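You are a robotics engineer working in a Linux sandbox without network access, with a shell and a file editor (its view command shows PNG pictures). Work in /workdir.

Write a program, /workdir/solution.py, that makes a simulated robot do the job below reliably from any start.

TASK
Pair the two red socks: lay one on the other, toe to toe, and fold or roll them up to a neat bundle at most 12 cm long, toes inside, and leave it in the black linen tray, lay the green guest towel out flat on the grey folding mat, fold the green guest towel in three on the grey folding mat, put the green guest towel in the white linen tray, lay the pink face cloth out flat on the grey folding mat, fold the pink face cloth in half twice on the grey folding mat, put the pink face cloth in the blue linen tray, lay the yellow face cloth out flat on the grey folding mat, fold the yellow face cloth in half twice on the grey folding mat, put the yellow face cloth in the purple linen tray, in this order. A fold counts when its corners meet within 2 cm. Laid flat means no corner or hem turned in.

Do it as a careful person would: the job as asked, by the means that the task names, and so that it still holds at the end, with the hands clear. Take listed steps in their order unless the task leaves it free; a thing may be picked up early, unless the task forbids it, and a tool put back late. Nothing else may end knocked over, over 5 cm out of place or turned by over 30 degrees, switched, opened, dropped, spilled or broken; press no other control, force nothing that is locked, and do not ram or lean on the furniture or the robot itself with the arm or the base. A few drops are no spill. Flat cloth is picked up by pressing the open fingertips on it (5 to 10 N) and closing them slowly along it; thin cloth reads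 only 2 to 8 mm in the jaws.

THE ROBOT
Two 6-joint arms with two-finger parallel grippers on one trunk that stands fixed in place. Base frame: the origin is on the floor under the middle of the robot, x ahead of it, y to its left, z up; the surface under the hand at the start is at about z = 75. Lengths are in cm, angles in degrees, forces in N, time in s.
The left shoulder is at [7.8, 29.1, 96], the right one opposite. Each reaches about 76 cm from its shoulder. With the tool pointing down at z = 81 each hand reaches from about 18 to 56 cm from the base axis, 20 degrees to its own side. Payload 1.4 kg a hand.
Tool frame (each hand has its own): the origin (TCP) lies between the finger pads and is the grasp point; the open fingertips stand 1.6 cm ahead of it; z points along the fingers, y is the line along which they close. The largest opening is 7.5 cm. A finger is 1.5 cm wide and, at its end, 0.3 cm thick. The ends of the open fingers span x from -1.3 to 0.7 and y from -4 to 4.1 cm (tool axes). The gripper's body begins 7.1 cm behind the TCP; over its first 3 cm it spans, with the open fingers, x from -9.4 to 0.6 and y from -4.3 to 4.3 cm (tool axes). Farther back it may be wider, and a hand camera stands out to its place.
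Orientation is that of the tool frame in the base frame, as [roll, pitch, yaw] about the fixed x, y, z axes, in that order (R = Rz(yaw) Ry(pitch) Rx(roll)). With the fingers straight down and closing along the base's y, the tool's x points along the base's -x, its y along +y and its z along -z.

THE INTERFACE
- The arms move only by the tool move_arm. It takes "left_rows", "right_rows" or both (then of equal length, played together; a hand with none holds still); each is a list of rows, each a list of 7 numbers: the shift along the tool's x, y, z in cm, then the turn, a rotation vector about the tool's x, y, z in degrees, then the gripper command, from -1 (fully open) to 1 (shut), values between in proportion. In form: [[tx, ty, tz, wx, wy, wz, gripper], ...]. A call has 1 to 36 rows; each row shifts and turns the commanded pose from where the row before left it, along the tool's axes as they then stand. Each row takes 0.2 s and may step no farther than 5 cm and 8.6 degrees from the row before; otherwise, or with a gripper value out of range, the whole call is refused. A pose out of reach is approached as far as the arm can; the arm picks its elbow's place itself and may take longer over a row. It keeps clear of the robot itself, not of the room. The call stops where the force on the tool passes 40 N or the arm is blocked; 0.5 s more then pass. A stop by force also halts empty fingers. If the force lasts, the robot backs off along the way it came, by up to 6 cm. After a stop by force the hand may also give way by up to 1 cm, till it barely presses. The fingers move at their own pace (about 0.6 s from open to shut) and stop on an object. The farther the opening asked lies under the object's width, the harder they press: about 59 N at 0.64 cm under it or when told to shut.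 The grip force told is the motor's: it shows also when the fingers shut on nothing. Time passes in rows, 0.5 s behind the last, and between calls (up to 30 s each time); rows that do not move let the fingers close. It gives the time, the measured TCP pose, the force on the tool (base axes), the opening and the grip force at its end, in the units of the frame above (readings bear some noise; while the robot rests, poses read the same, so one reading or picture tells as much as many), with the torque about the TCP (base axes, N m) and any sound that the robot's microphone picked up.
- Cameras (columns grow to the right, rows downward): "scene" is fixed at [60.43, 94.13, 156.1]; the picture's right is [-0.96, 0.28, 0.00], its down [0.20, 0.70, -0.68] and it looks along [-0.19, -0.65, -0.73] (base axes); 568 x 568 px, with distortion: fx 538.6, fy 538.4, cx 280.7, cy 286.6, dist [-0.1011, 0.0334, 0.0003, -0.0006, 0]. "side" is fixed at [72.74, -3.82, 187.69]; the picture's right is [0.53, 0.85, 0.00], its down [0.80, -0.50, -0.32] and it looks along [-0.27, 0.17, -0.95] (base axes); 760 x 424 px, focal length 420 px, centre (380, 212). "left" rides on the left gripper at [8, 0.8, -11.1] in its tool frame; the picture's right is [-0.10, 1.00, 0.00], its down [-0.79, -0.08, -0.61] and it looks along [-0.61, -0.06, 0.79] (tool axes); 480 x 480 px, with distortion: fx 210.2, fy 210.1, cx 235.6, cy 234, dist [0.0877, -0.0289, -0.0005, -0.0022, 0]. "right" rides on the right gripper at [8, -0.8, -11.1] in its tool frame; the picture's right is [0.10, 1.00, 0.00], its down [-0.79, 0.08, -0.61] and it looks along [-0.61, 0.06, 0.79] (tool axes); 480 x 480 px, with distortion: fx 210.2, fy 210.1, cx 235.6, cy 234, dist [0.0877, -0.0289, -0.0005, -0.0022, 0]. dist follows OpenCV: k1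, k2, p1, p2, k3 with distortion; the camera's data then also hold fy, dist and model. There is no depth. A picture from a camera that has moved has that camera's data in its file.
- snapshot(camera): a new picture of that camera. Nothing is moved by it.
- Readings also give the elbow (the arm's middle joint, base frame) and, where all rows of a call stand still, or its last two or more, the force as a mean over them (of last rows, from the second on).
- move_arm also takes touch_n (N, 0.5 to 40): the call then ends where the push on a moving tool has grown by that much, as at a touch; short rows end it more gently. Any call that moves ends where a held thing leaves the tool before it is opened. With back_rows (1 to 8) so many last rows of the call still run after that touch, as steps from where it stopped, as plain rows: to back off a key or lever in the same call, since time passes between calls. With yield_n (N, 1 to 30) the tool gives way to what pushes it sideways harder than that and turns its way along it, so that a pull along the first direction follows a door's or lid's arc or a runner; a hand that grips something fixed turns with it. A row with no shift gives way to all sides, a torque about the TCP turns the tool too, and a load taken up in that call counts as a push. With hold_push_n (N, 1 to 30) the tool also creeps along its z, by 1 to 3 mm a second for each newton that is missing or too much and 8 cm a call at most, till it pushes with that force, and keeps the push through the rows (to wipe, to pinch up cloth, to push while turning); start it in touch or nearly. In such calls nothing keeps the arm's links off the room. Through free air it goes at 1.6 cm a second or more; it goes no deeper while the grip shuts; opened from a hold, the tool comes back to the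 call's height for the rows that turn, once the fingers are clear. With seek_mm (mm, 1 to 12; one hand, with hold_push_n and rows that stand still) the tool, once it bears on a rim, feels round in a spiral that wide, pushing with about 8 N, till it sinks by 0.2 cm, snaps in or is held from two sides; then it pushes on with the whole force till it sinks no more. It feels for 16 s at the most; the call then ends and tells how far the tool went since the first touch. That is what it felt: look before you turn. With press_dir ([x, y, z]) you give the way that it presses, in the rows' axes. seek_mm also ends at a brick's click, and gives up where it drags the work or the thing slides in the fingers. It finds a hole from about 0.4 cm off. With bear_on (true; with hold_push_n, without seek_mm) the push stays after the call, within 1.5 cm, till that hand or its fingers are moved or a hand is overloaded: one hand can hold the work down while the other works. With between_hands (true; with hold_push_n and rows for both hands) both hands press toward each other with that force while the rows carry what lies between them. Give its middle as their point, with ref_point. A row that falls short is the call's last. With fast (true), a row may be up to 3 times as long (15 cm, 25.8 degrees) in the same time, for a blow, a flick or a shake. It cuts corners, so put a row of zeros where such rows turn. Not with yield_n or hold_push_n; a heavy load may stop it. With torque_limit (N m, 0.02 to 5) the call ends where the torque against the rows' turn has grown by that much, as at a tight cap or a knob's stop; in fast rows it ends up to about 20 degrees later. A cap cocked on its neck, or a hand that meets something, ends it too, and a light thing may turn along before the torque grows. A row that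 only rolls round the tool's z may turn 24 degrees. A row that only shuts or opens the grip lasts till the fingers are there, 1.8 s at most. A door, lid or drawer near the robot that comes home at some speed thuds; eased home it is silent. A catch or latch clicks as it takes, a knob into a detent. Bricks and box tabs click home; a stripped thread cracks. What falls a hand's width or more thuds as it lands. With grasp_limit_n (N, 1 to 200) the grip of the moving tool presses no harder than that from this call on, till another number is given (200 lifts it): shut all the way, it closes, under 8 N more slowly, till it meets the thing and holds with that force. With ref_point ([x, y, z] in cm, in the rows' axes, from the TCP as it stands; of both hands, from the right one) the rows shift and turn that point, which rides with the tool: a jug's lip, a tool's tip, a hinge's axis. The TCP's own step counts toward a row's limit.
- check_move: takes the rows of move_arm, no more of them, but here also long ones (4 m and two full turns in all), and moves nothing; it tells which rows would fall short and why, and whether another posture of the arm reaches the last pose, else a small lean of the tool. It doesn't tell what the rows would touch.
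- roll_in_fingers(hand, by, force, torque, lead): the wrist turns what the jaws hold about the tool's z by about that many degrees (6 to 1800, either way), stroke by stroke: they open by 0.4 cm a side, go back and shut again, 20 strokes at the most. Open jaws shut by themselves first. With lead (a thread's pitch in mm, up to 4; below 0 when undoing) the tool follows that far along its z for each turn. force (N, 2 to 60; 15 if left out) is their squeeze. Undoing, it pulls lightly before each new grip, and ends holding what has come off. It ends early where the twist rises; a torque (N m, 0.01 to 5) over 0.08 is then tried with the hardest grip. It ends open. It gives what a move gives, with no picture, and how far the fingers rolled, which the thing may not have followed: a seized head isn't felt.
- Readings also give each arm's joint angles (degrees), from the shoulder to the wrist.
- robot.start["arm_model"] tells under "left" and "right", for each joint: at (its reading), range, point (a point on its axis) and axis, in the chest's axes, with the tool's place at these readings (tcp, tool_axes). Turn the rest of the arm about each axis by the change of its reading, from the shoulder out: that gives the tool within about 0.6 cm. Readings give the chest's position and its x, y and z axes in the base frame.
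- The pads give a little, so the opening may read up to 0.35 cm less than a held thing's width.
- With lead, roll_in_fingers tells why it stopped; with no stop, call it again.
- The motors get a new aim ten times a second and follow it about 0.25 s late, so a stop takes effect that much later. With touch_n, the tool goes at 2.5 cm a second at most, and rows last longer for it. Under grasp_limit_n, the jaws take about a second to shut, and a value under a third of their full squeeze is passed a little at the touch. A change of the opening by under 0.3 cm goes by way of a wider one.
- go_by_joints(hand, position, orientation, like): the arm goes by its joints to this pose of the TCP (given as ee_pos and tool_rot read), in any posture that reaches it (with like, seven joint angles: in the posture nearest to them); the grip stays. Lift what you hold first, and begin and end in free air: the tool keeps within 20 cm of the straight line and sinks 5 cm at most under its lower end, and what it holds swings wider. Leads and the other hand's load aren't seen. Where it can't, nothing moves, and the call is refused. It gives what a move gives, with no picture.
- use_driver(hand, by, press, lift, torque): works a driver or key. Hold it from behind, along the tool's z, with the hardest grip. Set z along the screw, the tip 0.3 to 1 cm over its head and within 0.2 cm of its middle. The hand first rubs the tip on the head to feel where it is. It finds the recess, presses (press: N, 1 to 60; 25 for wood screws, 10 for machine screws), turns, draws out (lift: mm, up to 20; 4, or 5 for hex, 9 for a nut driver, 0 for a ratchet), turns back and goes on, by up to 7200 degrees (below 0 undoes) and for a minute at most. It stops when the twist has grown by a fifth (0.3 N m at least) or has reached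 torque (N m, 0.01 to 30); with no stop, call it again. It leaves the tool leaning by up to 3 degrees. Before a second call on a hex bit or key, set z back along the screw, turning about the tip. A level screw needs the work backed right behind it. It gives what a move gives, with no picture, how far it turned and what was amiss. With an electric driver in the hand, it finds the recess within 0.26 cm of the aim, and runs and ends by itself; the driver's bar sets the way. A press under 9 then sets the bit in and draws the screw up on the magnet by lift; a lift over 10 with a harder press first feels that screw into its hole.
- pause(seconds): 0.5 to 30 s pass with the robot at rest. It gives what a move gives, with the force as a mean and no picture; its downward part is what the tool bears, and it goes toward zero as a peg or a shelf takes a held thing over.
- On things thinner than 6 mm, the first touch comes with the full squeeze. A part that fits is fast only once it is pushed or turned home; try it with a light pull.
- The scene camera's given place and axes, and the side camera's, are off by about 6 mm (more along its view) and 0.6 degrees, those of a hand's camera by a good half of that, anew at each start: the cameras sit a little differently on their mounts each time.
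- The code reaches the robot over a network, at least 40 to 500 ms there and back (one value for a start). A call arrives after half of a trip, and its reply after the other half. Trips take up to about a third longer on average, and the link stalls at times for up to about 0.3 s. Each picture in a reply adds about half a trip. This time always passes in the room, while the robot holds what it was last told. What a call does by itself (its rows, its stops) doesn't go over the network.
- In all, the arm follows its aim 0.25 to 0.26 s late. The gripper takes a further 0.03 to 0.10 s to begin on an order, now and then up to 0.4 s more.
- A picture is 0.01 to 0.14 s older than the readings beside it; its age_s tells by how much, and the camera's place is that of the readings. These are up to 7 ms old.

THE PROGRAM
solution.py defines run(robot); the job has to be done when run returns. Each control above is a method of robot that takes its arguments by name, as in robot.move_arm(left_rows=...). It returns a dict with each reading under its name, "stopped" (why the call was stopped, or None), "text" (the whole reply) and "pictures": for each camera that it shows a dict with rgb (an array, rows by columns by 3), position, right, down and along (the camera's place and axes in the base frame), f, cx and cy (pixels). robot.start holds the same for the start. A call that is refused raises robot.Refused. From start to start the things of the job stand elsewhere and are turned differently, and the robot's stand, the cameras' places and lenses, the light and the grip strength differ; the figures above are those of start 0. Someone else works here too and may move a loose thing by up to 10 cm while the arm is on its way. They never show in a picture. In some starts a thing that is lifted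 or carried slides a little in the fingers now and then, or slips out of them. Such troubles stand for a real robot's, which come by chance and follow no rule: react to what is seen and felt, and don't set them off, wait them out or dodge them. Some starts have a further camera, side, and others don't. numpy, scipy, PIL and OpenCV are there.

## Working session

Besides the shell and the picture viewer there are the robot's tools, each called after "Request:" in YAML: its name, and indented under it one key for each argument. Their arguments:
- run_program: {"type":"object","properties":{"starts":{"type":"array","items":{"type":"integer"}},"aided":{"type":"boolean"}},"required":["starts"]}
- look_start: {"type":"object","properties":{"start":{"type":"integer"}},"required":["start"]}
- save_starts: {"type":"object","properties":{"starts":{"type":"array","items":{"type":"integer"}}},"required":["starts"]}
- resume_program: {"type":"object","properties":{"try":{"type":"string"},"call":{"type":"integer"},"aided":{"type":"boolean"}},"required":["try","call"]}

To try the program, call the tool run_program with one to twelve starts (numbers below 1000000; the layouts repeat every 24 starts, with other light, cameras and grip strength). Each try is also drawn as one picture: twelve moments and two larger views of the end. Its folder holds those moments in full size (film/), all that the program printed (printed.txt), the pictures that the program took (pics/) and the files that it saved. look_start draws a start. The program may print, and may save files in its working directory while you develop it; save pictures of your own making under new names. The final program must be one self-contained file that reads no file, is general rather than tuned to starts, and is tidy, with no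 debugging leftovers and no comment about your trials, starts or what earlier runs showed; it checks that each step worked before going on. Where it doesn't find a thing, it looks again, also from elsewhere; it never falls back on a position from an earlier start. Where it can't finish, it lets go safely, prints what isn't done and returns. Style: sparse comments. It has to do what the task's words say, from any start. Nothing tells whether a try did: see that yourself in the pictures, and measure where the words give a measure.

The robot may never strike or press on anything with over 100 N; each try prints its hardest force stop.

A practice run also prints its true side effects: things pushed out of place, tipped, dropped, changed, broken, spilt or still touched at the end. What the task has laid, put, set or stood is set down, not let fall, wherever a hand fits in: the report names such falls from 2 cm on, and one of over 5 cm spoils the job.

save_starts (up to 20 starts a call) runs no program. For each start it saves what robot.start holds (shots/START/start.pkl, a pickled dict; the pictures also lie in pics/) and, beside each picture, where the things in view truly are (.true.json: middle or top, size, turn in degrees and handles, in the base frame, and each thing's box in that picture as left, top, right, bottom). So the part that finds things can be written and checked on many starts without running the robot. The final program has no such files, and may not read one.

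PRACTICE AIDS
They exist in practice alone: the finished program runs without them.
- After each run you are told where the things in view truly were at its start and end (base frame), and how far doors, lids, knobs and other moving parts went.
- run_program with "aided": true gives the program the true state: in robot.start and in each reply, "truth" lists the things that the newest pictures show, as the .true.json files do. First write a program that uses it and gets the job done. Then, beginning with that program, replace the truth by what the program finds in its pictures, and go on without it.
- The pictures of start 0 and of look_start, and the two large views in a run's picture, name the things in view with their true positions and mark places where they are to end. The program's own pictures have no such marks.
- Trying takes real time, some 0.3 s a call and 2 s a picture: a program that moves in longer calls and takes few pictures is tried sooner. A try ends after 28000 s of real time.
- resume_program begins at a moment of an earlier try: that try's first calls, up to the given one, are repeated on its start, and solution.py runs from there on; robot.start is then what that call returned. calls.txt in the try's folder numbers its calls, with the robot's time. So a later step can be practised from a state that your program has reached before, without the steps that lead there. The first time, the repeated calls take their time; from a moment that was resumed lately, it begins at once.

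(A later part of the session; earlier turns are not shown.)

```bash
cd /workdir; cat tools/sh.sh; wc -l src/*.py; cat runs/030_start96/say.txt | head -150
```

```text
#!/bin/bash
# brief log of runs
for r in "$@"; do grep -v -E 'close|drift [lr]|SEE|tray|recheck|cand|^File|^  |^$' /workdir/runs/${r}_start*/say.txt | cut -c1-${W:-200} | sed -E 's/ [0-9]+\/[0-9]+\]/]/'; done
   159 src/a_base.py
   123 src/b_view.py
   109 src/c_world.py
   228 src/d_rig.py
   121 src/dev.py
   227 src/e_see.py
   300 src/f_hands.py
   178 src/g_cloth.py
   254 src/h_fold.py
   152 src/i_socks.py
    19 src/j_job.py
    19 src/x_base.py
    11 src/x_dev.py
    70 src/x_e1.py
   100 src/x_e2.py
    31 src/x_map.py
    30 src/x_map2.py
    83 src/x_prim.py
    19 src/x_res.py
     1 src/x_states.py
    10 src/x_t.py
  2244 total
[#0 0/1] trays black [71.3,38.5] [-0.2,-1.4] white [32.3,38.5] [-1.0,0.0] purple [43.8,57.5] [-0.5,1.3]
[#0 0/1] JOB socks
[#4 7/13] SOCKS look 183.84 28.8 [19.5,18.8,17.0,16.9,18.6]
[#4 7/13] stack 1.14 [47.3,8.8] [30.0,2.6]
[#6 11/20] close left [0.1,0.1] 0.0 yaw/lean 14.41 4.0
[#7 11/21] close right [-0.1,0.3] 0.0 yaw/lean -36.19 4.0
[#8 13/25] down [43.5,23.6,75.6] [-1.5,-0.1,3.8] [38.5,-2.8,75.7] [-0.3,0.8,5.0]
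[#9 17/48] shut [43.9,22.0,75.7] [-0.6,1.0,4.6] 0.21 31.8 [39.5,-1.3,75.8] [-1.0,-1.3,5.5] 0.23 26.3
[#13 26/103] SOCKS look 198.72 29.36 [1.6,1.6,0.6,1.6,0.9]
[#15 29/106] close left [1.8,0.3] 0.029999999329447746 yaw/lean -15.13 14.74
[#16 31/112] down [22.6,-8.1,76.6] [-0.9,1.2,4.5]
[#17 36/153]    ! stopped in row 14 (left hand): the held thing left the tool; the commanded pose is now the measured one
[#17 36/153] shut [23.1,-5.5,76.3] [1.1,-2.4,6.1] 0.45 13.5
[#18 39/183] over [0.1,-0.2,-0.0] [-0.6,0.5,0.2] 0.49
[#22 44/217] SOCKS fold 118.28 17.13 [2.6,1.6,0.6,1.5,1.4]
[#24 46/221] close left [0.1,-0.1] 0.009999999776482582 yaw/lean 5.2 18.0
[#25 48/232] down [28.9,2.6,76.5] [0.3,0.7,3.7]
[#26 53/290] shut [28.6,4.9,76.1] [1.1,-2.3,8.0] 0.98 8.0
[#27 55/323] over [0.1,0.1,-0.2] [-0.1,-0.6,0.5] 0.68
[#31 60/362] SOCKS fold 77.52 10.07 [0.8,1.5,0.3,1.0,1.5]
[#33 63/368] tray black True [72.0,40.8] 14.0 [0.5,0.8]
[#35 67/375] close left [-0.1,-0.5] 0.0 yaw/lean -84.8 0.0
[#36 69/383] down [27.9,15.6,76.0] [-0.1,-0.1,7.9]
[#37 74/447] shut [26.8,15.8,75.9] [-1.2,-0.6,5.4] 3.21 2.4
[#40 79/531] recheck True [0.0,-0.5] [0.5,0.3]
[#41 81/554] in [70.2,40.0,77.4] [2.8,0.4,-0.9] 1.11
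[#44 86/578] SOCKS stowed 97.2 14.46 [1.1,1.6,0.9,0.8,1.7]
[#44 86/578] DONE socks
[#44 86/578] JOB green guest towel
[#47 88/584] NOTE flat None [24.6,15.5,21.8,14.2] misfit 5.24 off 17.53 err None 0.22 82.5 [[64.9,26.8,75.3],[71.6,18.7,75.7],[54.9,8.5,75.4],[66.8,24.6,80.6]]
[#47 88/584]    cand [(0.86,0.4),(0.87,3.3),(0.25,5.4),(0.17,3.4)]
[#47 88/584] hold left [57.5,10.0] 214.49 0.0
[#49 91/590] close left [0.0,-0.1] 0.0 yaw/lean -55.51 14.55
[#50 93/595] down [56.3,8.9,75.6] [1.5,-0.9,3.6]
[#51 97/609] shut [58.1,9.7,75.9] [-0.0,-0.9,5.4] 0.62 13.5
[#57 113/650] NOTE flat None [43.3,18.5,41.9,21.5] misfit 9.53 off 6.67 err None 0.6 79.4 [[44.4,27.9,75.6],[38.4,12.5,75.6],[24.0,-12.6,76.7],[26.4,11.4,77.9]]
[#57 113/650]    cand [(0.98,0.8),(0.33,9.6),(0.86,0.1),(0.59,0.9)]
[#57 113/650] hold left [44.1,25.0] 64.79 40.21 right [25.1,-10.4] 265.47 -20.47
[#59 117/656] close left [-0.1,0.1] 0.0 yaw/lean -25.21 14.55
[#60 117/657] close right [-0.1,0.4] 0.0 yaw/lean -4.53 14.55
[#61 119/661] down [44.0,27.3,76.7] [-0.9,0.1,-0.7] [24.7,-11.5,75.7] [2.8,-0.4,5.9]
[#62 124/679] shut [43.2,25.1,76.0] [1.2,-0.8,5.7] 0.57 6.1 [24.6,-9.5,75.9] [0.6,0.0,4.9] 0.43 12.9
[#64 129/700] taut 43.25 0.47 0.38
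[#70 140/731] NOTE flat None [22.3,41.8,22.3,41.8] misfit 8.89 off 2.86 err None 0.49 78.5 [[25.5,25.7,78.2],[43.2,17.3,75.6],[25.7,-10.9,76.7],[48.2,-4.1,76.3]]
[#70 140/731]    cand [(0.21,4.1),(0.96,0.4),(0.5,2.9),(0.8,1.5),(0.73,0.6)]
[#70 140/731] hold left [28.5,25.3] 153.54 -18.54 right [45.8,-3.2] 340.69 74.31
[#72 145/738] close left [0.1,0.0] 0.0 yaw/lean 63.54 4.0
[#73 145/740] close right [0.1,0.3] 0.009999999776482582 yaw/lean 70.69 8.06
[#74 149/749] down [27.6,25.7,75.5] [0.9,-0.1,6.4] [47.5,-3.3,75.7] [1.8,0.0,6.8]
[#75 153/766] shut [28.6,25.1,75.8] [-0.2,0.7,5.0] 1.25 5.8 [46.0,-2.7,75.9] [1.5,0.7,6.3] 0.39 12.5
[#77 159/789] taut 35.08 0.38 0.33
[#83 174/826] NOTE flat None [23.1,38.3,25.6,37.9] misfit 20.05 off 2.06 err None 0.5 79.1 [[25.1,24.7,75.6],[34.1,5.7,76.6],[50.8,-10.8,76.4],[25.4,-11.6,76.0]]
[#83 174/826]    cand [(1.0,0.4),(0.85,0.6),(0.9,4.0),(0.48,0.2)]
[#83 174/826] hold left [27.6,24.2] 76.84 48.16 right [27.6,-9.6] 238.3 6.7
[#85 178/832] close left [-0.1,-0.3] 0.029999999329447746 yaw/lean -13.16 4.0
[#86 178/833] close right [-0.1,0.3] 0.0 yaw/lean -31.7 8.06
[#87 181/844] down [27.5,24.5,75.8] [2.8,-0.5,16.8] [26.4,-10.7,75.6] [-0.1,-1.2,5.1]
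[#88 185/863] shut [27.3,23.6,76.3] [0.6,-0.8,5.1] 0.88 13.2 [27.2,-9.2,75.8] [0.4,-0.7,4.5] 0.39 12.7
[#90 191/889] taut 33.86 0.52 0.33
[#96 202/930] NOTE flat None [35.9,25.6,36.2,24.6] misfit 9.29 off 3.37 err None 0.76 78.6 [[28.3,22.6,75.6],[41.1,26.1,75.6],[50.8,-11.6,75.6],[25.1,-10.0,76.3]]
[#96 202/930]    cand [(0.99,0.2),(0.79,0.2),(0.87,0.0),(0.9,3.6)]
[#96 202/930] hold left [40.1,23.3] 70.42 54.58 right [27.5,-8.4] 218.52 16.48
[#98 206/937] close left [-0.1,0.0] 0.0 yaw/lean -19.58 4.0
[#99 206/938] close right [0.0,0.1] 0.0 yaw/lean -51.48 4.0
[#100 208/942] down [40.5,24.9,75.6] [-1.3,0.2,3.1] [26.2,-9.3,75.6] [1.2,-2.0,8.7]
[#101 213/964] shut [39.8,23.1,75.7] [1.7,-0.3,5.6] 0.5 12.6 [27.7,-8.0,75.8] [-0.2,-1.0,5.4] 0.54 12.3
[#103 219/989] taut 42.97 0.46 0.51
[#107 228/1022] NOTE flat None [24.0,38.8,24.1,36.4] misfit 12.87 off 2.92 err None 0.51 80.0 [[37.6,17.6,75.6],[28.9,26.4,80.0],[46.9,-2.8,75.6],[26.1,-13.0,75.8]]
[#107 228/1022]    cand [(0.99,0.4),(0.83,2.1),(0.21,3.0),(0.83,3.0),(0.22,3.9)]
[#107 228/1022] hold left [28.1,-10.5] 224.7 0.0
[#109 231/1027] close left [-0.1,-0.3] 0.0 yaw/lean -45.3 4.0
[#110 232/1031] down [26.6,-12.3,75.9] [-0.5,0.6,7.0]
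[#111 237/1048] shut [27.9,-10.9,76.0] [-0.6,0.4,4.3] 0.47 13.0
[#118 254/1096] NOTE flat None [42.8,17.9,42.8,18.3] misfit 11.42 off 7.33 err None 0.51 79.2 [[28.9,-4.2,76.6],[25.6,-8.2,75.6],[44.3,4.5,77.2],[46.5,29.3,77.2]]
[#118 254/1096]    cand [(0.69,8.8),(0.85,0.9),(0.7,0.9),(0.99,0.9)]
[#118 254/1096] hold left [45.6,27.3] 36.64 68.36 right [26.6,-6.3] 255.39 -10.39
[#120 258/1101] close left [-0.1,-0.6] 0.0 yaw/lean -53.36 4.0
[#121 258/1103] close right [0.0,0.8] 0.019999999552965164 yaw/lean -14.61 8.06
[#122 260/1106] down [46.9,27.7,75.6] [1.4,-1.0,2.6] [26.2,-7.1,75.9] [0.1,-0.2,2.7]
[#123 264/1123] shut [45.4,26.8,75.7] [1.2,-0.3,5.6] 0.45 10.4 [26.5,-5.2,75.9] [0.7,-0.7,4.4] 0.79 9.8
[#125 270/1143] taut 42.44 0.42 0.73
[#129 279/1172] NOTE flat None [40.8,23.3,40.8,23.3] misfit 11.82 off 1.89 err None 0.54 79.2 [[47.0,-4.6,75.9],[22.9,-12.1,75.6],[44.7,15.2,75.9],[25.5,26.6,75.9]]
[#129 279/1172]    cand [(0.94,0.2),(0.95,0.2),(0.89,0.1),(0.78,0.4)]
[#129 279/1172] hold left [41.9,14.6] 364.7 -69.7 right [25.8,-11.0] 214.64 30.36
[#131 283/1178] close left [0.0,0.0] 0.009999999776482582 yaw/lean 94.7 4.0
[#132 283/1179] close right [0.0,0.3] 0.009999999776482582 yaw/lean -55.36 8.06
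[#133 285/1183] down [43.8,14.7,75.6] [-2.2,0.7,6.3] [24.6,-11.5,75.7] [0.8,-5.6,17.4]
[#134 290/1203] shut [42.1,14.3,75.7] [-0.2,0.6,4.8] 0.35 12.8 [26.1,-10.3,76.0] [0.1,-0.6,5.3] 0.94 12.1
[#136 295/1226] taut 30.77 0.34 0.92
[#142 306/1265] NOTE flat None [34.9,25.3,39.6,26.0] misfit 1.65 off 4.42 err None 0.92 79.0 [[48.8,-13.2,76.0],[23.9,-10.3,75.6],[25.0,23.2,75.6],[50.5,25.7,75.7]]
[#142 306/1265]    cand [(0.62,0.2),(0.96,0.3),(0.91,0.3),(0.98,0.1)]
[#142 306/1265] hold left [48.4,23.7] 48.31 -103.31 right [47.3,-10.8] 307.03 107.97
[#144 310/1273] close left [0.0,0.0] 0.0 yaw/lean -41.69 4.0
[#145 310/1275] close right [0.0,0.0] 0.0 yaw/lean 37.03 4.0
[#146 313/1282] down [49.4,24.9,75.6] [0.4,-1.0,1.3] [48.5,-12.5,75.6] [1.1,-1.2,7.5]
[#147 319/1300] shut [48.4,23.8,75.8] [1.9,-0.0,4.6] 0.46 12.8 [47.1,-10.8,75.8] [-0.2,0.2,5.3] 0.35 12.6
[#149 325/1319] taut 36.4 0.37 0.33
[#155 340/1351] NOTE flat None [25.5,39.6,25.6,39.2] misfit 0.6 off 0.37 err None 1.0 76.6 [[25.4,-12.2,75.6],[51.1,-12.8,75.9],[51.0,26.8,75.6],[25.7,26.9,76.6]]
[#155 340/1355] PLAN part 3.26 ['left','right'] [-0.0,-1.0] {'short': 0.8}
[#157 347/1364] close left [-0.1,-0.8] 0.0 yaw/lean -60.07 21.36
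[#158 347/1365] close right [0.0,0.1] 0.0 yaw/lean 9.93 8.06
[#159 349/1367] down [26.8,-11.6,76.0] [-0.4,2.5,12.0] [49.6,-11.4,75.7] [0.9,0.4,1.3]
[#160 354/1383] shut [28.7,-10.8,76.2] [-0.9,1.3,5.0] 0.4 21.6 [49.0,-9.7,75.7] [-0.1,-0.6,5.7] 0.56 12.9
[#164 358/1404] drift left [0.3,1.2] 0.0 0.27
[#164 358/1404] drift right [0.3,1.0] 0.0 1.0
[#164 358/1404] drift true left [0.6,1.4] seen None
[#164 358/1404] drift true right [0.3,0.9] seen [0.3,1.0]
[#165 361/1413] over [0.2,0.1,0.1] [0.4,-0.7,0.4] 0.39 [-0.5,-0.3,0.2] [-1.7,-0.4,0.9] 0.53
[#172 370/1433] NOTE part True [26.7,26.0,25.3,24.4] misfit 0.59 off 0.87 err 1.55 0.67 77.4 [[26.2,3.6,77.4],[50.1,6.1,76.3],[51.4,17.4,75.6],[26.3,18.1,76.6]]
[#172 370/1434] PLAN third 2.97 ['left','right'] [0.0,1.0] {'short': 0.3}
[#174 376/1443] close left [0.0,0.0] 0.0 yaw/lean -11.84 8.06
[#175 376/1445] close right [0.0,0.4] 0.05000000074505806 yaw/lean 64.16 21.36
[#176 379/1450] down [48.5,16.9,75.7] [-1.2,0.3,1.9] [27.1,17.1,76.0] [-0.3,-0.2,10.4]
[#177 384/1465] shut [48.0,15.2,75.7] [0.7,0.5,6.2] 0.5 12.7 [29.0,16.3,76.1] [-1.0,-1.2,5.2] 0.58 13.0
[#180 388/1482] drift left [0.4,0.6] 0.0 0.75
[#180 388/1482] drift right [-0.5,0.3] 0.0 0.9
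[#180 388/1482] drift true left [-0.4,-1.9] seen [0.4,0.6]
[#180 388/1482] drift true right [-0.3,0.3] seen [-0.5,0.3]
[#181 390/1490] over [-1.1,-0.2,0.5] [-0.4,-3.2,2.1] 0.49 [1.3,0.5,0.2] [2.8,-0.1,2.7] 0.56
[#186 397/1511] NOTE third False [27.1,11.9,26.1,10.5] misfit 0.72 off 2.59 err 4.14 0.3 80.0 [[25.6,2.6,78.0],[49.7,0.3,77.5],[50.5,-3.0,77.7],[26.8,-8.1,79.7]]
[#192 406/1529] tray white True [32.5,39.3] 0.0 [0.0,-0.0]
[#192 406/1529] PLAN stow 4.11 ['left'] [1.0,-0.0] {'sbite': 4.0,'ahead': 0.3}
[#192 406/1529] handle -171.93 26 178.9
[#194 412/1540] close left [0.4,0.0] 0.009999999776482582 yaw/lean -81.93 29.3
[#195 414/1542] down [27.5,-2.7,77.2] [-0.1,-0.2,5.6]
[#196 417/1549] slid [2.5,0.2,0.3] [-1.7,1.2,1.6]
[#196 417/1549] TRACK slid spread 25.5 [[-3.8,4.8,0.8],[20.3,2.8,0.3],[21.1,-0.6,0.5],[-1.3,-5.4,2.9]]
[#198 422/1568] shut [29.7,-2.3,77.1] [-0.5,0.0,0.7] 0.74 8.5
[#198 422/1568] TRACK shut spread 24.9 [[-3.4,4.8,0.5],[20.2,2.9,0.1],[20.9,-0.7,0.4],[-0.5,-6.1,1.3]]
[#202 431/1598] recheck True [-0.2,0.8] [-0.2,0.7]
[#202 431/1598] TRACK hang spread 29.2 [[1.9,-5.7,-1.7],[-1.8,3.7,-24.4],[-1.0,13.3,-19.2],[-0.9,4.3,4.8]]
[#203 436/1614] in [0.4,-0.2,0.3] [-1.5,-0.9,0.6] 0.52
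[#203 436/1614] TRACK laid spread 26.7 [[-0.1,-6.3,-0.5],[-23.6,2.8,1.5],[-17.9,13.6,-1.3],[1.8,5.0,3.7]]
[#209 442/1629] NOTE stowed False [15.6,26.7,14.4,25.3] misfit 1.67 off 2.46 err 2.38 0.37 80.5 [[42.3,32.8,76.5],[18.8,41.9,78.5],[24.6,52.8,75.7],[46.9,44.1,76.6]]
[#209 442/1629] TRACK stowed spread 28.2 [[9.2,-10.1,1.1],[-14.3,-1.0,3.1],[-8.5,9.9,0.3],[13.8,1.2,1.2]]
[#209 442/1629] placed -0.05 3.22 4.8
[#213 447/1637] UPSET the green guest towel isn't in its tray
[#220 458/1653]    cand [(0.9,2.5),(0.84,2.2),(0.69,0.4),(0.75,5.5)]
[#220 458/1653] hold left [42.9,38.5] -79.72 0.0
[#222 463/1659] close left [0.0,-0.3] 0.009999999776482582 yaw/lean 10.28 0.0
[#223 464/1663] down [43.4,36.0,76.4] [-2.2,0.0,3.9]
[#224 474/1702] shut [43.2,36.4,76.3] [0.3,0.9,5.8] 0.34 12.2
[#228 486/1733] NOTE flat None [14.9,34.6,15.7,43.6] misfit 7.69 off 10.28 err None 0.42 79.2 [[41.0,2.8,75.6],[31.8,25.9,76.4],[36.4,7.3,76.8],[35.8,-13.5,75.6]]
[#228 486/1733]    cand [(0.23,14.1),(0.82,8.9),(0.83,0.2),(0.48,0.4),(0.89,0.8)]
[#228 486/1733] hold left [30.4,23.8] 68.81 56.19 right [34.5,-11.0] 300.8 -65.8
[#230 490/1740] close left [0.0,-0.6] 0.009999999776482582 yaw/lean -21.19 4.0
[#231 490/1741] close right [-0.1,0.0] 0.0 yaw/lean 30.8 4.0
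[#232 492/1744] down [31.2,24.8,75.6] [0.1,-0.2,0.8] [35.3,-12.6,75.7] [0.2,0.2,-0.2]
[#233 497/1759] shut [30.3,23.0,75.7] [0.2,-0.3,5.0] 0.6 13.6 [34.2,-11.0,75.7] [0.8,0.5,5.6] 0.48 13.1
[#235 504/1780] taut 43.15 0.59 0.48
```

```bash
cd /workdir; cat src/a_base.py src/c_world.py src/d_rig.py
```

```text
import functools
import itertools
import math
import re

import cv2
import numpy as np
from scipy import ndimage, spatial
from scipy.spatial.transform import Rotation

HANDS = ("left", "right")
SIDE = {"left": 1.0, "right": -1.0}
UP = np.array([0.0, 0.0, 1.0])
OPEN, SHUT = -1.0, 1.0


class Failed(Exception):
    """The job can't be finished."""


class Upset(Exception):
    """The piece didn't come out as it should and has to be begun again."""


# ---------------------------------------------------------------- geometry

def vec(*a):
    return np.array(a, float)


def norm(v):
    return float(np.linalg.norm(v))


def unit(v):
    return np.asarray(v, float) / (norm(v) + 1e-12)


def at(xy, z):
    return vec(xy[0], xy[1], z)


def perp(v):
    return vec(-v[1], v[0])


def heading(v):
    return math.degrees(math.atan2(v[1], v[0]))


def toward(deg):
    return vec(math.cos(math.radians(deg)), math.sin(math.radians(deg)))


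def wrap(deg, period=360.0):
    return (deg + period / 2) % period - period / 2


def rot(rotvec_deg):
    return cv2.Rodrigues(np.radians(np.asarray(rotvec_deg, float)))[0]


def rotvec(R):
    return np.degrees(Rotation.from_matrix(R).as_rotvec())


def tool_frame(yaw, lean=0.0):
    """Fingers down, camera looking along `yaw`; `lean` swings the fingers that way."""
    angles = np.stack(np.broadcast_arrays(yaw, -np.asarray(lean)), -1)
    return Rotation.from_euler("ZY", angles, degrees=True).as_matrix() * [-1, 1, -1]


def tipped(way, deg):
    """The turn that swings fingers that point down by `deg` toward the level direction `way`."""
    return Rotation.from_rotvec(raised(np.asarray(way)[..., ::-1] * [deg, -deg], 0.0), degrees=True).as_matrix()


def raised(pts, z):
    pts = np.asarray(pts, float)
    return np.concatenate([pts[..., :2], np.full(pts.shape[:-1] + (1,), z)], -1)


def rectangle(centre, yaw, size):
    u, v = toward(yaw) * size[0] / 2, toward(yaw + 90) * size[1] / 2
    return np.array([u + v, v - u, -u - v, u - v]) + centre


# ---------------------------------------------------------------- arm

SHOULDER_Z, UPPER, FORE, WRIST, FINGER, CRANK, TIP = 96.0, 26.4, (24.5, 6.0), 7.4, 16.63, 4.4, 1.6
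LIMITS = np.array([[-145, 170], [-85, 115], [31, 172], [-85, 85], [5, 175], [-114, 114]], float)
PLATE = vec(15.4, 41.5, 85.5)  # how far the robot's base plate reaches in x, y and z

# the hand as balls in tool axes: place, radius toward the robot's body, radius toward the other arm, lowest height
HAND_BALLS = np.array([(x, s * y, *rest) for x, y, *rest in (
    (0, 2.5, 0.5, 2.7, 1.7, 70), (-1, 3.5, -4, 4.0, 2.0, 77.3),
    (-1.8, 3.5, -8.6, 3.3, 1.7, 79.5), (-7, 3.5, -8.6, 4.7, 1.7, 79.5)) for s in (1, -1)]
    + [(-4.4, 0, -13, 4.2, 3.5, 81), (3, 0, -12, 2.4, 2.0, 79.5), (8, 0, -11.5, 2.9, 2.2, 79.7)])
LINK_RADII = (5.0, 4.8, 5.9, 3.8, 4.0, 5.0, 7.2, 5.2, 5.8, 4.8)
OUTER_RADII, RADII = np.r_[HAND_BALLS[:, 3], LINK_RADII], np.r_[HAND_BALLS[:, 4], LINK_RADII]


def arm_base(hand):
    return vec(6.0, 30.0 * SIDE[hand])


def forward(hand, q):
    """TCP, tool axes and the centres of the arm's balls, for one set of joint angles or many."""
    s, j = SIDE[hand], np.radians(q).T[..., None]
    az, lift, pitch = -s * j[0], j[1] + j[2] - math.pi / 2, j[1] + j[2] + j[3] - math.pi / 2
    out = np.concatenate([np.cos(az), np.sin(az), 0 * az], -1)
    shoulder = at(arm_base(hand), SHOULDER_Z) + 2 * out
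    elbow = shoulder + UPPER * (np.sin(j[1]) * out + np.cos(j[1]) * UP)
    wrist = elbow + np.cos(lift) * (FORE[0] * out + FORE[1] * UP) + np.sin(lift) * (FORE[1] * out - FORE[0] * UP)
    centre = wrist + WRIST * (np.cos(pitch) * out - np.sin(pitch) * UP)
    R = (Rotation.from_euler("ZYZ", np.concatenate([az, pitch, s * (j[4] - math.pi / 2)], -1))
         * Rotation.from_euler("XY", np.concatenate([-s * j[5], 0 * az + math.pi / 2], -1))).as_matrix()
    p = centre + R @ vec(CRANK, 0, FINGER)
    links = ([centre, centre + 4.5 * (np.sin(pitch) * out + np.cos(pitch) * UP)]
             + [wrist + t * (elbow - wrist) for t in (0, 0.25, 0.5, 0.75, 1)]
             + [shoulder + t * (elbow - shoulder) for t in (0.75, 0.25, 0.5)])
    return p, R, np.concatenate([p[..., None, :] + HAND_BALLS[:, :3] @ R.swapaxes(-1, -2), np.stack(links, -2)], -2)


def inverse(hand, p, R):
    """Joint angles with the elbow up, for one pose or many; beyond the arm's length the elbow overstretches."""
    s, fore = SIDE[hand], math.hypot(*FORE)
    (yx, yy, yz), (zx, zy, zz) = R[..., 1].T, R[..., 2].T
    cx, cy, cz = (p - FINGER * R[..., 2] - CRANK * R[..., 0] - at(arm_base(hand), SHOULDER_Z)).T
    az = np.arctan2(cy, cx)
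    ca, sa = np.cos(az), np.sin(az)
    pitch, swing = np.arctan2(-zz, zx * ca + zy * sa), np.arcsin(0.999999 * (zy * ca - zx * sa))
    cp, sp = np.cos(pitch), np.sin(pitch)
    r, h = np.hypot(cx, cy) - 2.0 - WRIST * cp, cz + WRIST * sp
    far = np.hypot(r, h)
    d = np.minimum(np.maximum(far, 2.0), UPPER + fore - 1e-3)
    q2 = np.arctan2(r, h) - np.arccos((UPPER ** 2 + d * d - fore ** 2) / (2 * UPPER * d))
    q3 = np.arccos((d * d - UPPER ** 2 - fore ** 2) / (2 * UPPER * fore)) + math.atan2(FORE[1], FORE[0])
    out = yx * ca + yy * sa
    roll = np.arctan2(out * sp + yz * cp, (yy * ca - yx * sa) * np.cos(swing) - (out * cp - yz * sp) * np.sin(swing))
    return np.degrees([-s * az, q2, q3 - 0.1 * (far - d), pitch - q2 - q3 + math.pi / 2,
                       math.pi / 2 + s * swing, -s * roll]).T


def body_gap(hand, pts):
    """Room left between the hand and the robot's plate, its mast or the upper arm."""
    own = pts[:, :len(HAND_BALLS)]
    over = np.abs(own) - PLATE
    gaps = [np.linalg.norm(np.maximum(over, 0), axis=-1) + np.minimum(over.max(-1), 0),
            np.linalg.norm(own[..., :2], axis=-1) - 5.0,
            np.linalg.norm(own - pts[:, -1:], axis=-1) - 4.5,
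            np.linalg.norm(own - at(arm_base(hand), SHOULDER_Z - 2), axis=-1) - 6.0]
    return (np.min(gaps, 0) - HAND_BALLS[:, 3]).min(1)


def arm_gaps(a, b):
    """Room between the arms, for every pose of one with every pose of the other."""
    d = spatial.distance.cdist(a.reshape(-1, 3), b.reshape(-1, 3)).reshape(len(a), len(RADII), len(b), len(RADII))
    return ((d - RADII[:, None, None]).min(1) - RADII).min(-1)
# ---------------------------------------------------------------- calibration

PLAIN_CAST = vec(0.0, 0.0, 4.4)


class World:
    """Running estimate of the mat's place and of how joints and cameras differ from their readings."""

    SLOT = {"left": 3, "right": 18, "scene": 33, "side": 39}

    def __init__(self):
        arm = [1, 1, 1, 3, 2.5, 2.5] + [0.8, 1.2, 0.8] + [0.3] * 3 + [0.35] * 3
        fixed = [0.6] * 3 + [0.5] * 3
        self.x = np.zeros(45)
        self.info = np.diag(1 / np.array([4, 4, 4] + arm * 2 + fixed * 2, float) ** 2)
        self.cast, self.fixed = {}, set()

    def mat(self, x=None, shrink=0.0):
        x = self.x if x is None else x
        return rectangle(x[:2], x[2], np.array(MAT_SIZE) - 2 * shrink)

    def bias(self, hand, q, x=None):
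        x = (self.x if x is None else x)[self.SLOT[hand]:]
        j = np.radians(q).T
        a, b, c = j[1], j[1] + j[2] - math.radians(104), j[1] + j[2] + j[3] - math.pi / 2
        load = [0.8 * np.sin(a) + 0.5 * np.cos(b) - 0.6, np.cos(b) + 0.3 * np.cos(c) - 0.9, np.cos(c)]
        d = np.zeros_like(q) + x[:6]
        d[..., 1:4] += x[6:9] * np.array(load).T
        return d

    def true_pose(self, hand, read, x=None):
        q = inverse(hand, *read)
        return forward(hand, q + self.bias(hand, q, x))[:2]

    def read_joints(self, hand, p, R):
        q = inverse(hand, p, R)
        return q - self.bias(hand, q - self.bias(hand, q))

    def camera(self, name, given, read, x):
        """True place and axes of a camera; x may end in six numbers for this picture's own error."""
        i = self.SLOT[name]
        if name not in HANDS:
            return given[0] + x[i:i + 3], rot(x[i + 3:i + 6]) @ given[1]
        p, R = self.true_pose(name, read, x)
        if len(x) > 45:
            p, R = p + x[45:48], rot(x[48:51]) @ R
        return (p + R @ (read[1].T @ (given[0] - read[0]) + x[i + 9:i + 12]),
                R @ rot(x[i + 12:i + 15]) @ read[1].T @ given[1])

    def place(self, view, read=None, tips=False, own=True):
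        """Puts the picture's camera where it truly is, and learns from it."""
        name, given = view.name, (view.pos, view.R)
        view.pos, view.R = self.camera(name, given, read, self.x)
        spread = (np.mgrid[-16:32:1.5, -30:30:1.5].reshape(2, -1).T @ rot([0, 0, self.x[2]])[:2, :2].T) + self.x[:2]
        first = name not in self.cast
        self.cast[name] = view.balance(self.cast.get(name, self.cast.get("scene", PLAIN_CAST)), raised(spread, MAT_Z), first)
        if name in self.fixed:
            return view
        seen = None
        if tips:
            guess = (FINGERTIPS @ read[1].T + read[0] - given[0]) @ given[1] @ view.R.T + view.pos
            seen = view.ideal(view.fingertips(view.project(guess)))[:, :2]
        own_info = np.diag(1 / np.array([0.25] * 3 + [0.45] * 3) ** 2)
        prior, x0 = np.block([[self.info, np.zeros((45, 6))], [np.zeros((6, 45)), own_info]]), np.r_[self.x, np.zeros(6)]
        i = self.SLOT[name]
        used = [0, 1, 2] + (list(range(i, i + 15)) + list(range(45, 51)) if name in HANDS else list(range(i, i + 6)))
        f, x = view.K[0, 0], x0.copy()

        def misfit(x, edges):
            pos, R = self.camera(name, given, read, x)
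            c = raised(self.mat(x), MAT_Z) - pos
            n = (np.cross(c, np.roll(c, -1, 0)) @ R)[edges[:, 0].astype(int)]
            r = f * (n * edges[:, 1:]).sum(1) / np.linalg.norm(n[:, :2], axis=1) / 1.5
            if seen is None:
                return r
            mount = x[i + 9:i + 15]
            c = (FINGERTIPS - read[1].T @ (given[0] - read[0]) - mount[:3]) @ rot(mount[3:]) @ read[1].T @ given[1]
            return np.r_[r, f * (c[:, :2] / c[:, 2:] - seen).ravel() / 1.2]

        H = prior
        for reach, scales in ((38 if first else 14, (20, 6, 2)), (5, (1, 1))):
            edges = view.mat_edges(raised(self.mat(x), MAT_Z), reach)
            if len(edges) < 8:
                break
            for scale in scales:
                r = misfit(x, edges)
                J = np.zeros((len(r), 51))
                for k in used:
                    J[:, k] = (misfit(x + 1e-3 * np.eye(51)[k], edges) - r) / 1e-3
                w = 1 / (1 + (r / scale) ** 2)
                H = prior + J.T @ (J * w[:, None])
                x = x - np.linalg.solve(H, J.T @ (w * r) + prior @ (x - x0))
            view.pos, view.R = self.camera(name, given, read, x)
        view.edges = np.bincount(edges[:, 0].astype(int), minlength=4)
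        self.x = x[:45]
        self.info = H[:45, :45] - H[:45, 45:] @ np.linalg.solve(H[45:, 45:], H[45:, :45])
        view.pos, view.R = self.camera(name, given, read, x if own else self.x)
        if name not in HANDS and (view.edges > 6).sum() >= 3:
            self.fixed.add(name)
        return view

    def find_mat(self, views):
        """First guess at the mat: the grey rectangle that has wood around it."""
        for view in views:
            view.balance(PLAIN_CAST, raised(np.mgrid[20:70:2, -45:45:2].reshape(2, -1).T, MAT_Z), True)
        patch = Patch(views, "grey", vec(40, 0), 70, MAT_Z, 0.5)
        score, place, yaw = patch.fit_rectangle(MAT_SIZE, range(-20, 21, 2), 0.4)
        self.x[:3] = *place, yaw
        return score
# ---------------------------------------------------------------- motion

CRUISE_Z = 85.0
BLOCKED = 10.0  # plans that cost this much can't be carried out

# tilts (about x and y) and spins (about z) by which a carrying hand may depart from the axes wished for
OFFSETS = np.array(sorted(((x, y, spin) for x in range(-72, 73, 8) for y in range(-72, 73, 8) if math.hypot(x, y) < 73
                           for spin in (0, 15, -15, 30, -30, 50, -50, 75, -75)), key=norm), float)
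OFFSET_TURNS = (Rotation.from_rotvec(OFFSETS * [1, 1, 0], degrees=True)
                * Rotation.from_rotvec(OFFSETS * [0, 0, 1], degrees=True)).as_matrix()


def between(a, b, t):
    return a[0] + t * (b[0] - a[0]), a[1] @ rot(t * rotvec(a[1].T @ b[1]))


def other(hand):
    return HANDS[1 - HANDS.index(hand)]


def jaws(opening):
    return 1 - 2 * min(opening, 7.5) / 7.5


def tip_pose(tip, R):
    return tip - TIP * R[..., 2], R


def parked(hand):
    yaw = 55 * SIDE[hand]
    return at(arm_base(hand) + 22 * toward(yaw), 97), tool_frame(yaw)


class Rig:
    """Moves the hands and takes pictures, all in true poses."""

    def __init__(self, robot):
        self.robot, self.now, self.world = robot, robot.start, World()
        self.command = {h: self.reading(h) for h in HANDS}
        self.grip = {h: jaws(self.gap(h)) for h in HANDS}

    def reading(self, hand):
        R = Rotation.from_euler("xyz", self.now[hand + "_tool_rot"], degrees=True).as_matrix()
        return np.array(self.now[hand + "_ee_pos"], float), R

    def pose(self, hand):
        return self.world.true_pose(hand, self.reading(hand))

    def tip(self, hand):
        p, R = self.pose(hand)
        return p + TIP * R[:, 2]

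    def aim(self, hand):
        return self.world.true_pose(hand, self.command[hand])

    def gap(self, hand):
        return self.now[hand + "_finger_gap"]

    def force(self, hand):
        return np.array(self.now.get(hand + "_mean force", self.now[hand + "_contact_force"]), float)

    def mask_arms(self, view):
        for h in HANDS:
            p, R = self.reading(h)
            if h == view.name:
                view.free[310:, 60:440] = 0
                for s in (-1, 1):
                    y = self.gap(h) / 2
                    finger = [(1.3, y - 0.5, 1.9), (1.3, y + 0.9, 1.9), (1.0, y + 2.9, -5.5), (1.0, y - 0.5, -7),
                              (-5, y - 0.6, -7), (-1.5, y - 0.6, 1.6)]
                    uv = view.project(p + (np.array(finger) * [1, s, 1]) @ R.T)
                    cv2.fillConvexPoly(view.free, cv2.convexHull(uv[uv[:, 0] > -1e3].astype(np.int32)), 0.0)
                continue
            pts = forward(h, inverse(h, *self.pose(h)))[2]
            for uv, depth, r in zip(view.project(pts), (pts - view.pos) @ view.R[:, 2], OUTER_RADII + 0.7):
                if depth > r and uv[0] > -1e3:
                    cv2.circle(view.free, (int(uv[0]), int(uv[1])), int(view.K[0, 0] * r / depth) + 2, 0.0, -1)
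        return view

    def view_of(self, name, pic, **options):
        view = self.mask_arms(View(name, pic))
        return self.world.place(view, self.reading(name) if name in HANDS else None, **options)

    def look(self, name, **options):
        return self.view_of(name, self.robot.snapshot(camera=name)["pictures"][name], **options)

    # planning

    def room(self, hand, p, R):
        """For many poses: the room left to joint limits, robot and table, and the arm's balls."""
        q = self.world.read_joints(hand, p, R)
        pts = forward(hand, q)[2]
        slack = np.minimum(q - LIMITS[:, 0], LIMITS[:, 1] - q).min(1)
        height = (p[:, 2:] + R[:, 2] @ HAND_BALLS[:, :3].T - HAND_BALLS[:, 5]).min(1)
        return np.min([slack / 4, body_gap(hand, pts) - 1.2, height], 0), pts

    def choose(self, wishes, rise=0.0):
        """wishes: hand -> (fingertip, axes to choose from, their costs). Returns the cost and each hand's choice."""
        ranked = []
        for h, (tip, Rs, cost) in wishes.items():
            room, pts = self.room(h, *tip_pose(tip, Rs))
            if rise:
                room = np.minimum(room, self.room(h, *tip_pose(tip + rise * UP, Rs))[0])
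            cost = cost + (room < 0) * (BLOCKED - 5 * room) + 0.3 * np.clip(1.5 - room, 0, 1.5)
            order = np.argsort(cost)[:120]
            ranked.append((order, cost[order], pts[order]))
        if len(ranked) == 1:
            return ranked[0][1][0], {h: ranked[0][0][0] for h in wishes}
        (ia, ca, a), (ib, cb, b) = ranked
        if arm_gaps(a[:1], b[:1]) > 3.5:
            return ca[0] + cb[0], dict(zip(wishes, (ia[0], ib[0])))
        gap = arm_gaps(a, b)
        total = ca[:, None] + cb + 0.6 * np.maximum(3.5 - gap, 0) + (gap < 1.2) * BLOCKED
        i, j = np.unravel_index(total.argmin(), total.shape)
        return total[i, j], dict(zip(wishes, (ia[i], ib[j])))

    def route(self, paths):
        """paths: hand -> list of (fingertip, axes wished for). Returns the worst cost and poses within reach."""
        poses, last, worst = {h: [] for h in paths}, {}, 0.0
        for stops in zip(*paths.values()):
            for count in (60, len(OFFSETS)):
                offsets, wishes = OFFSETS[:count], {}
                for h, (tip, R) in zip(paths, stops):
                    cost = ((offsets / [40, 40, 45]) ** 2 + ((offsets - last.get(h, offsets)) / 40) ** 2).sum(1)
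                    wishes[h] = (tip, OFFSET_TURNS[:count] @ R, cost)
                cost, chosen = self.choose(wishes)
                if cost < 0.5:
                    break
            worst = max(worst, cost)
            for h, i in chosen.items():
                last[h] = 0.7 * OFFSETS[i]
                poses[h].append(tip_pose(wishes[h][0], wishes[h][1][i]))
        return worst, poses

    def swing(self, starts, goals):
        """Poses along the joints' straight way, kept high in between, and the least room on it."""
        t, poses, pts, room = np.linspace(0, 1, 13)[:, None], {}, [], 9.0
        for h in HANDS:
            a, b = starts[h], goals.get(h, starts[h])
            q = (1 - t) * inverse(h, *a) + t * inverse(h, *b)
            q[1:-1] = np.clip(q[1:-1], *LIMITS.T)
            p, R, _ = forward(h, q)
            ramps = [end[0][2] + 1.5 * np.linalg.norm(p[:, :2] - end[0][:2], axis=1) for end in (a, b)]
            p[:, 2] = np.maximum(p[:, 2], np.minimum(np.minimum(*ramps), CRUISE_Z + TIP))
            left, balls = self.room(h, p, R)
            pts.append(balls)
            if h in goals:
                poses[h], room = list(zip(p, R))[1:], min(room, left[1:-1].min() - min(left[0], left[-1], 0) + 0.4)
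        gap = np.diag(arm_gaps(*pts))
        return poses, min(room, gap[1:-1].min() - min(gap[0], gap[-1], 4.0) + 0.5)

    # moving

    def play(self, tracks, onward=0, **options):
        """tracks: hand -> list of (position, axes, grip), one a row. Returns why it ended early, or None.
        Up to `onward` times it goes on past a row that falls short or the loss of what a hand held."""
        count, first = max(len(t) for t in tracks.values()), 0
        while first < count:
            rows = {}
            for h, track in tracks.items():
                p, R = self.command[h]
                rows[h + "_rows"] = []
                for i in range(first, min(first + 36, count)):
                    *pose, g = track[min(i, len(track) - 1)]
                    p2, R2, _ = forward(h, self.world.read_joints(h, *pose))
                    shift, turn = R.T @ (p2 - p), rotvec(R.T @ R2)
                    share = 1 / max(1.0, norm(shift) / 4.95, norm(turn) / 8.5)
                    shift, turn = shift * share * (norm(shift) > 0.02), turn * share * (norm(turn) > 0.05)
                    rows[h + "_rows"].append([float(v) for v in (*shift, *turn, g)])
                    p, R = p + R @ shift, R @ rot(turn)
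                self.command[h], self.grip[h] = (p, R), g
            self.now = self.robot.move_arm(**rows, **options)
            why = self.now["stopped"] or next((s for s in self.now["text"].split("\n") if "out of reach" in s), None)
            if not why:
                first += 36
                continue
            for h in tracks:
                self.command[h] = self.reading(h)
            row = re.search(r"row (\d+)", why)
            if not (onward and row and ("out of reach" in why or "left the tool" in why)):
                return why
            first, onward = first + max(1, int(row.group(1))), onward - 1
        return None

    def go(self, poses, step, grip=None, ease=False, **options):
        """Straight through each hand's list of poses, at `step` cm a row at most; the hands pass theirs together."""
        ways = {h: [self.aim(h)] + p for h, p in poses.items()}
        legs = np.max([[max(norm(b[0] - a[0]) / step, norm(rotvec(a[1].T @ b[1])) / 7.8,
                            np.abs(wrap(inverse(h, *b) - inverse(h, *a)))[:3].max() / 8, 1e-3)
                        for a, b in zip(way, way[1:])] for h, way in ways.items()], 0)
        clock = np.r_[0, np.cumsum(legs)]
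        marks = np.linspace(0, clock[-1], math.ceil(clock[-1]) + 1)[1:]
        if ease:
            marks = np.r_[marks[:-1], clock[-1] - marks[0] * vec(0.35, 0, 0)]
        stops = np.interp(marks, clock, np.arange(len(clock)) * (1 - 1e-9))
        return self.play({h: [(*between(way[int(s)], way[int(s) + 1], s % 1), self.grip[h] if grip is None else grip)
                              for s in stops] for h, way in ways.items()}, **options)

    def carry(self, paths, step=3.5, **options):
        """paths: hand -> list of (fingertip, axes wished for)."""
        why = self.go(self.route(paths)[1], step, onward=4, **options)
        if why and "as much as was asked" not in why:
            raise Upset(why)

    def travel(self, goals):
        """Takes empty hands to their goals; a hand without one stands aside."""
        here, aside = {h: self.aim(h) for h in HANDS}, {h: parked(h) for h in HANDS}
        goals = {**aside, **goals}
        plans = [[goals]] + [[{h: goals[h]}, goals] for h in HANDS] + [[{h: aside[h]}, goals] for h in HANDS]
        best = (-1e9, None)
        for plan in plans + [[aside, goals]] + [[{h: aside[h]}, aside, {h: goals[h]}, goals] for h in HANDS]:
            state, legs = dict(here), []
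            for leg in plan:
                leg = {h: g for h, g in leg.items() if norm(g[0] - state[h][0]) + norm(g[1] - state[h][1]) > 0.05
                       and not (g is aside[h] and norm(g[0] - state[h][0]) < 3)}
                if leg:
                    legs.append(self.swing(state, leg))
                    state.update(leg)
            room = min((leg[1] for leg in legs), default=0.0)
            if room > best[0]:
                best = (room, legs)
            if room >= 0:
                break
        for poses, _ in best[1]:
            why = self.go(poses, 4.4, OPEN, ease=True, onward=3)
            if why:
                return why
        return None
```

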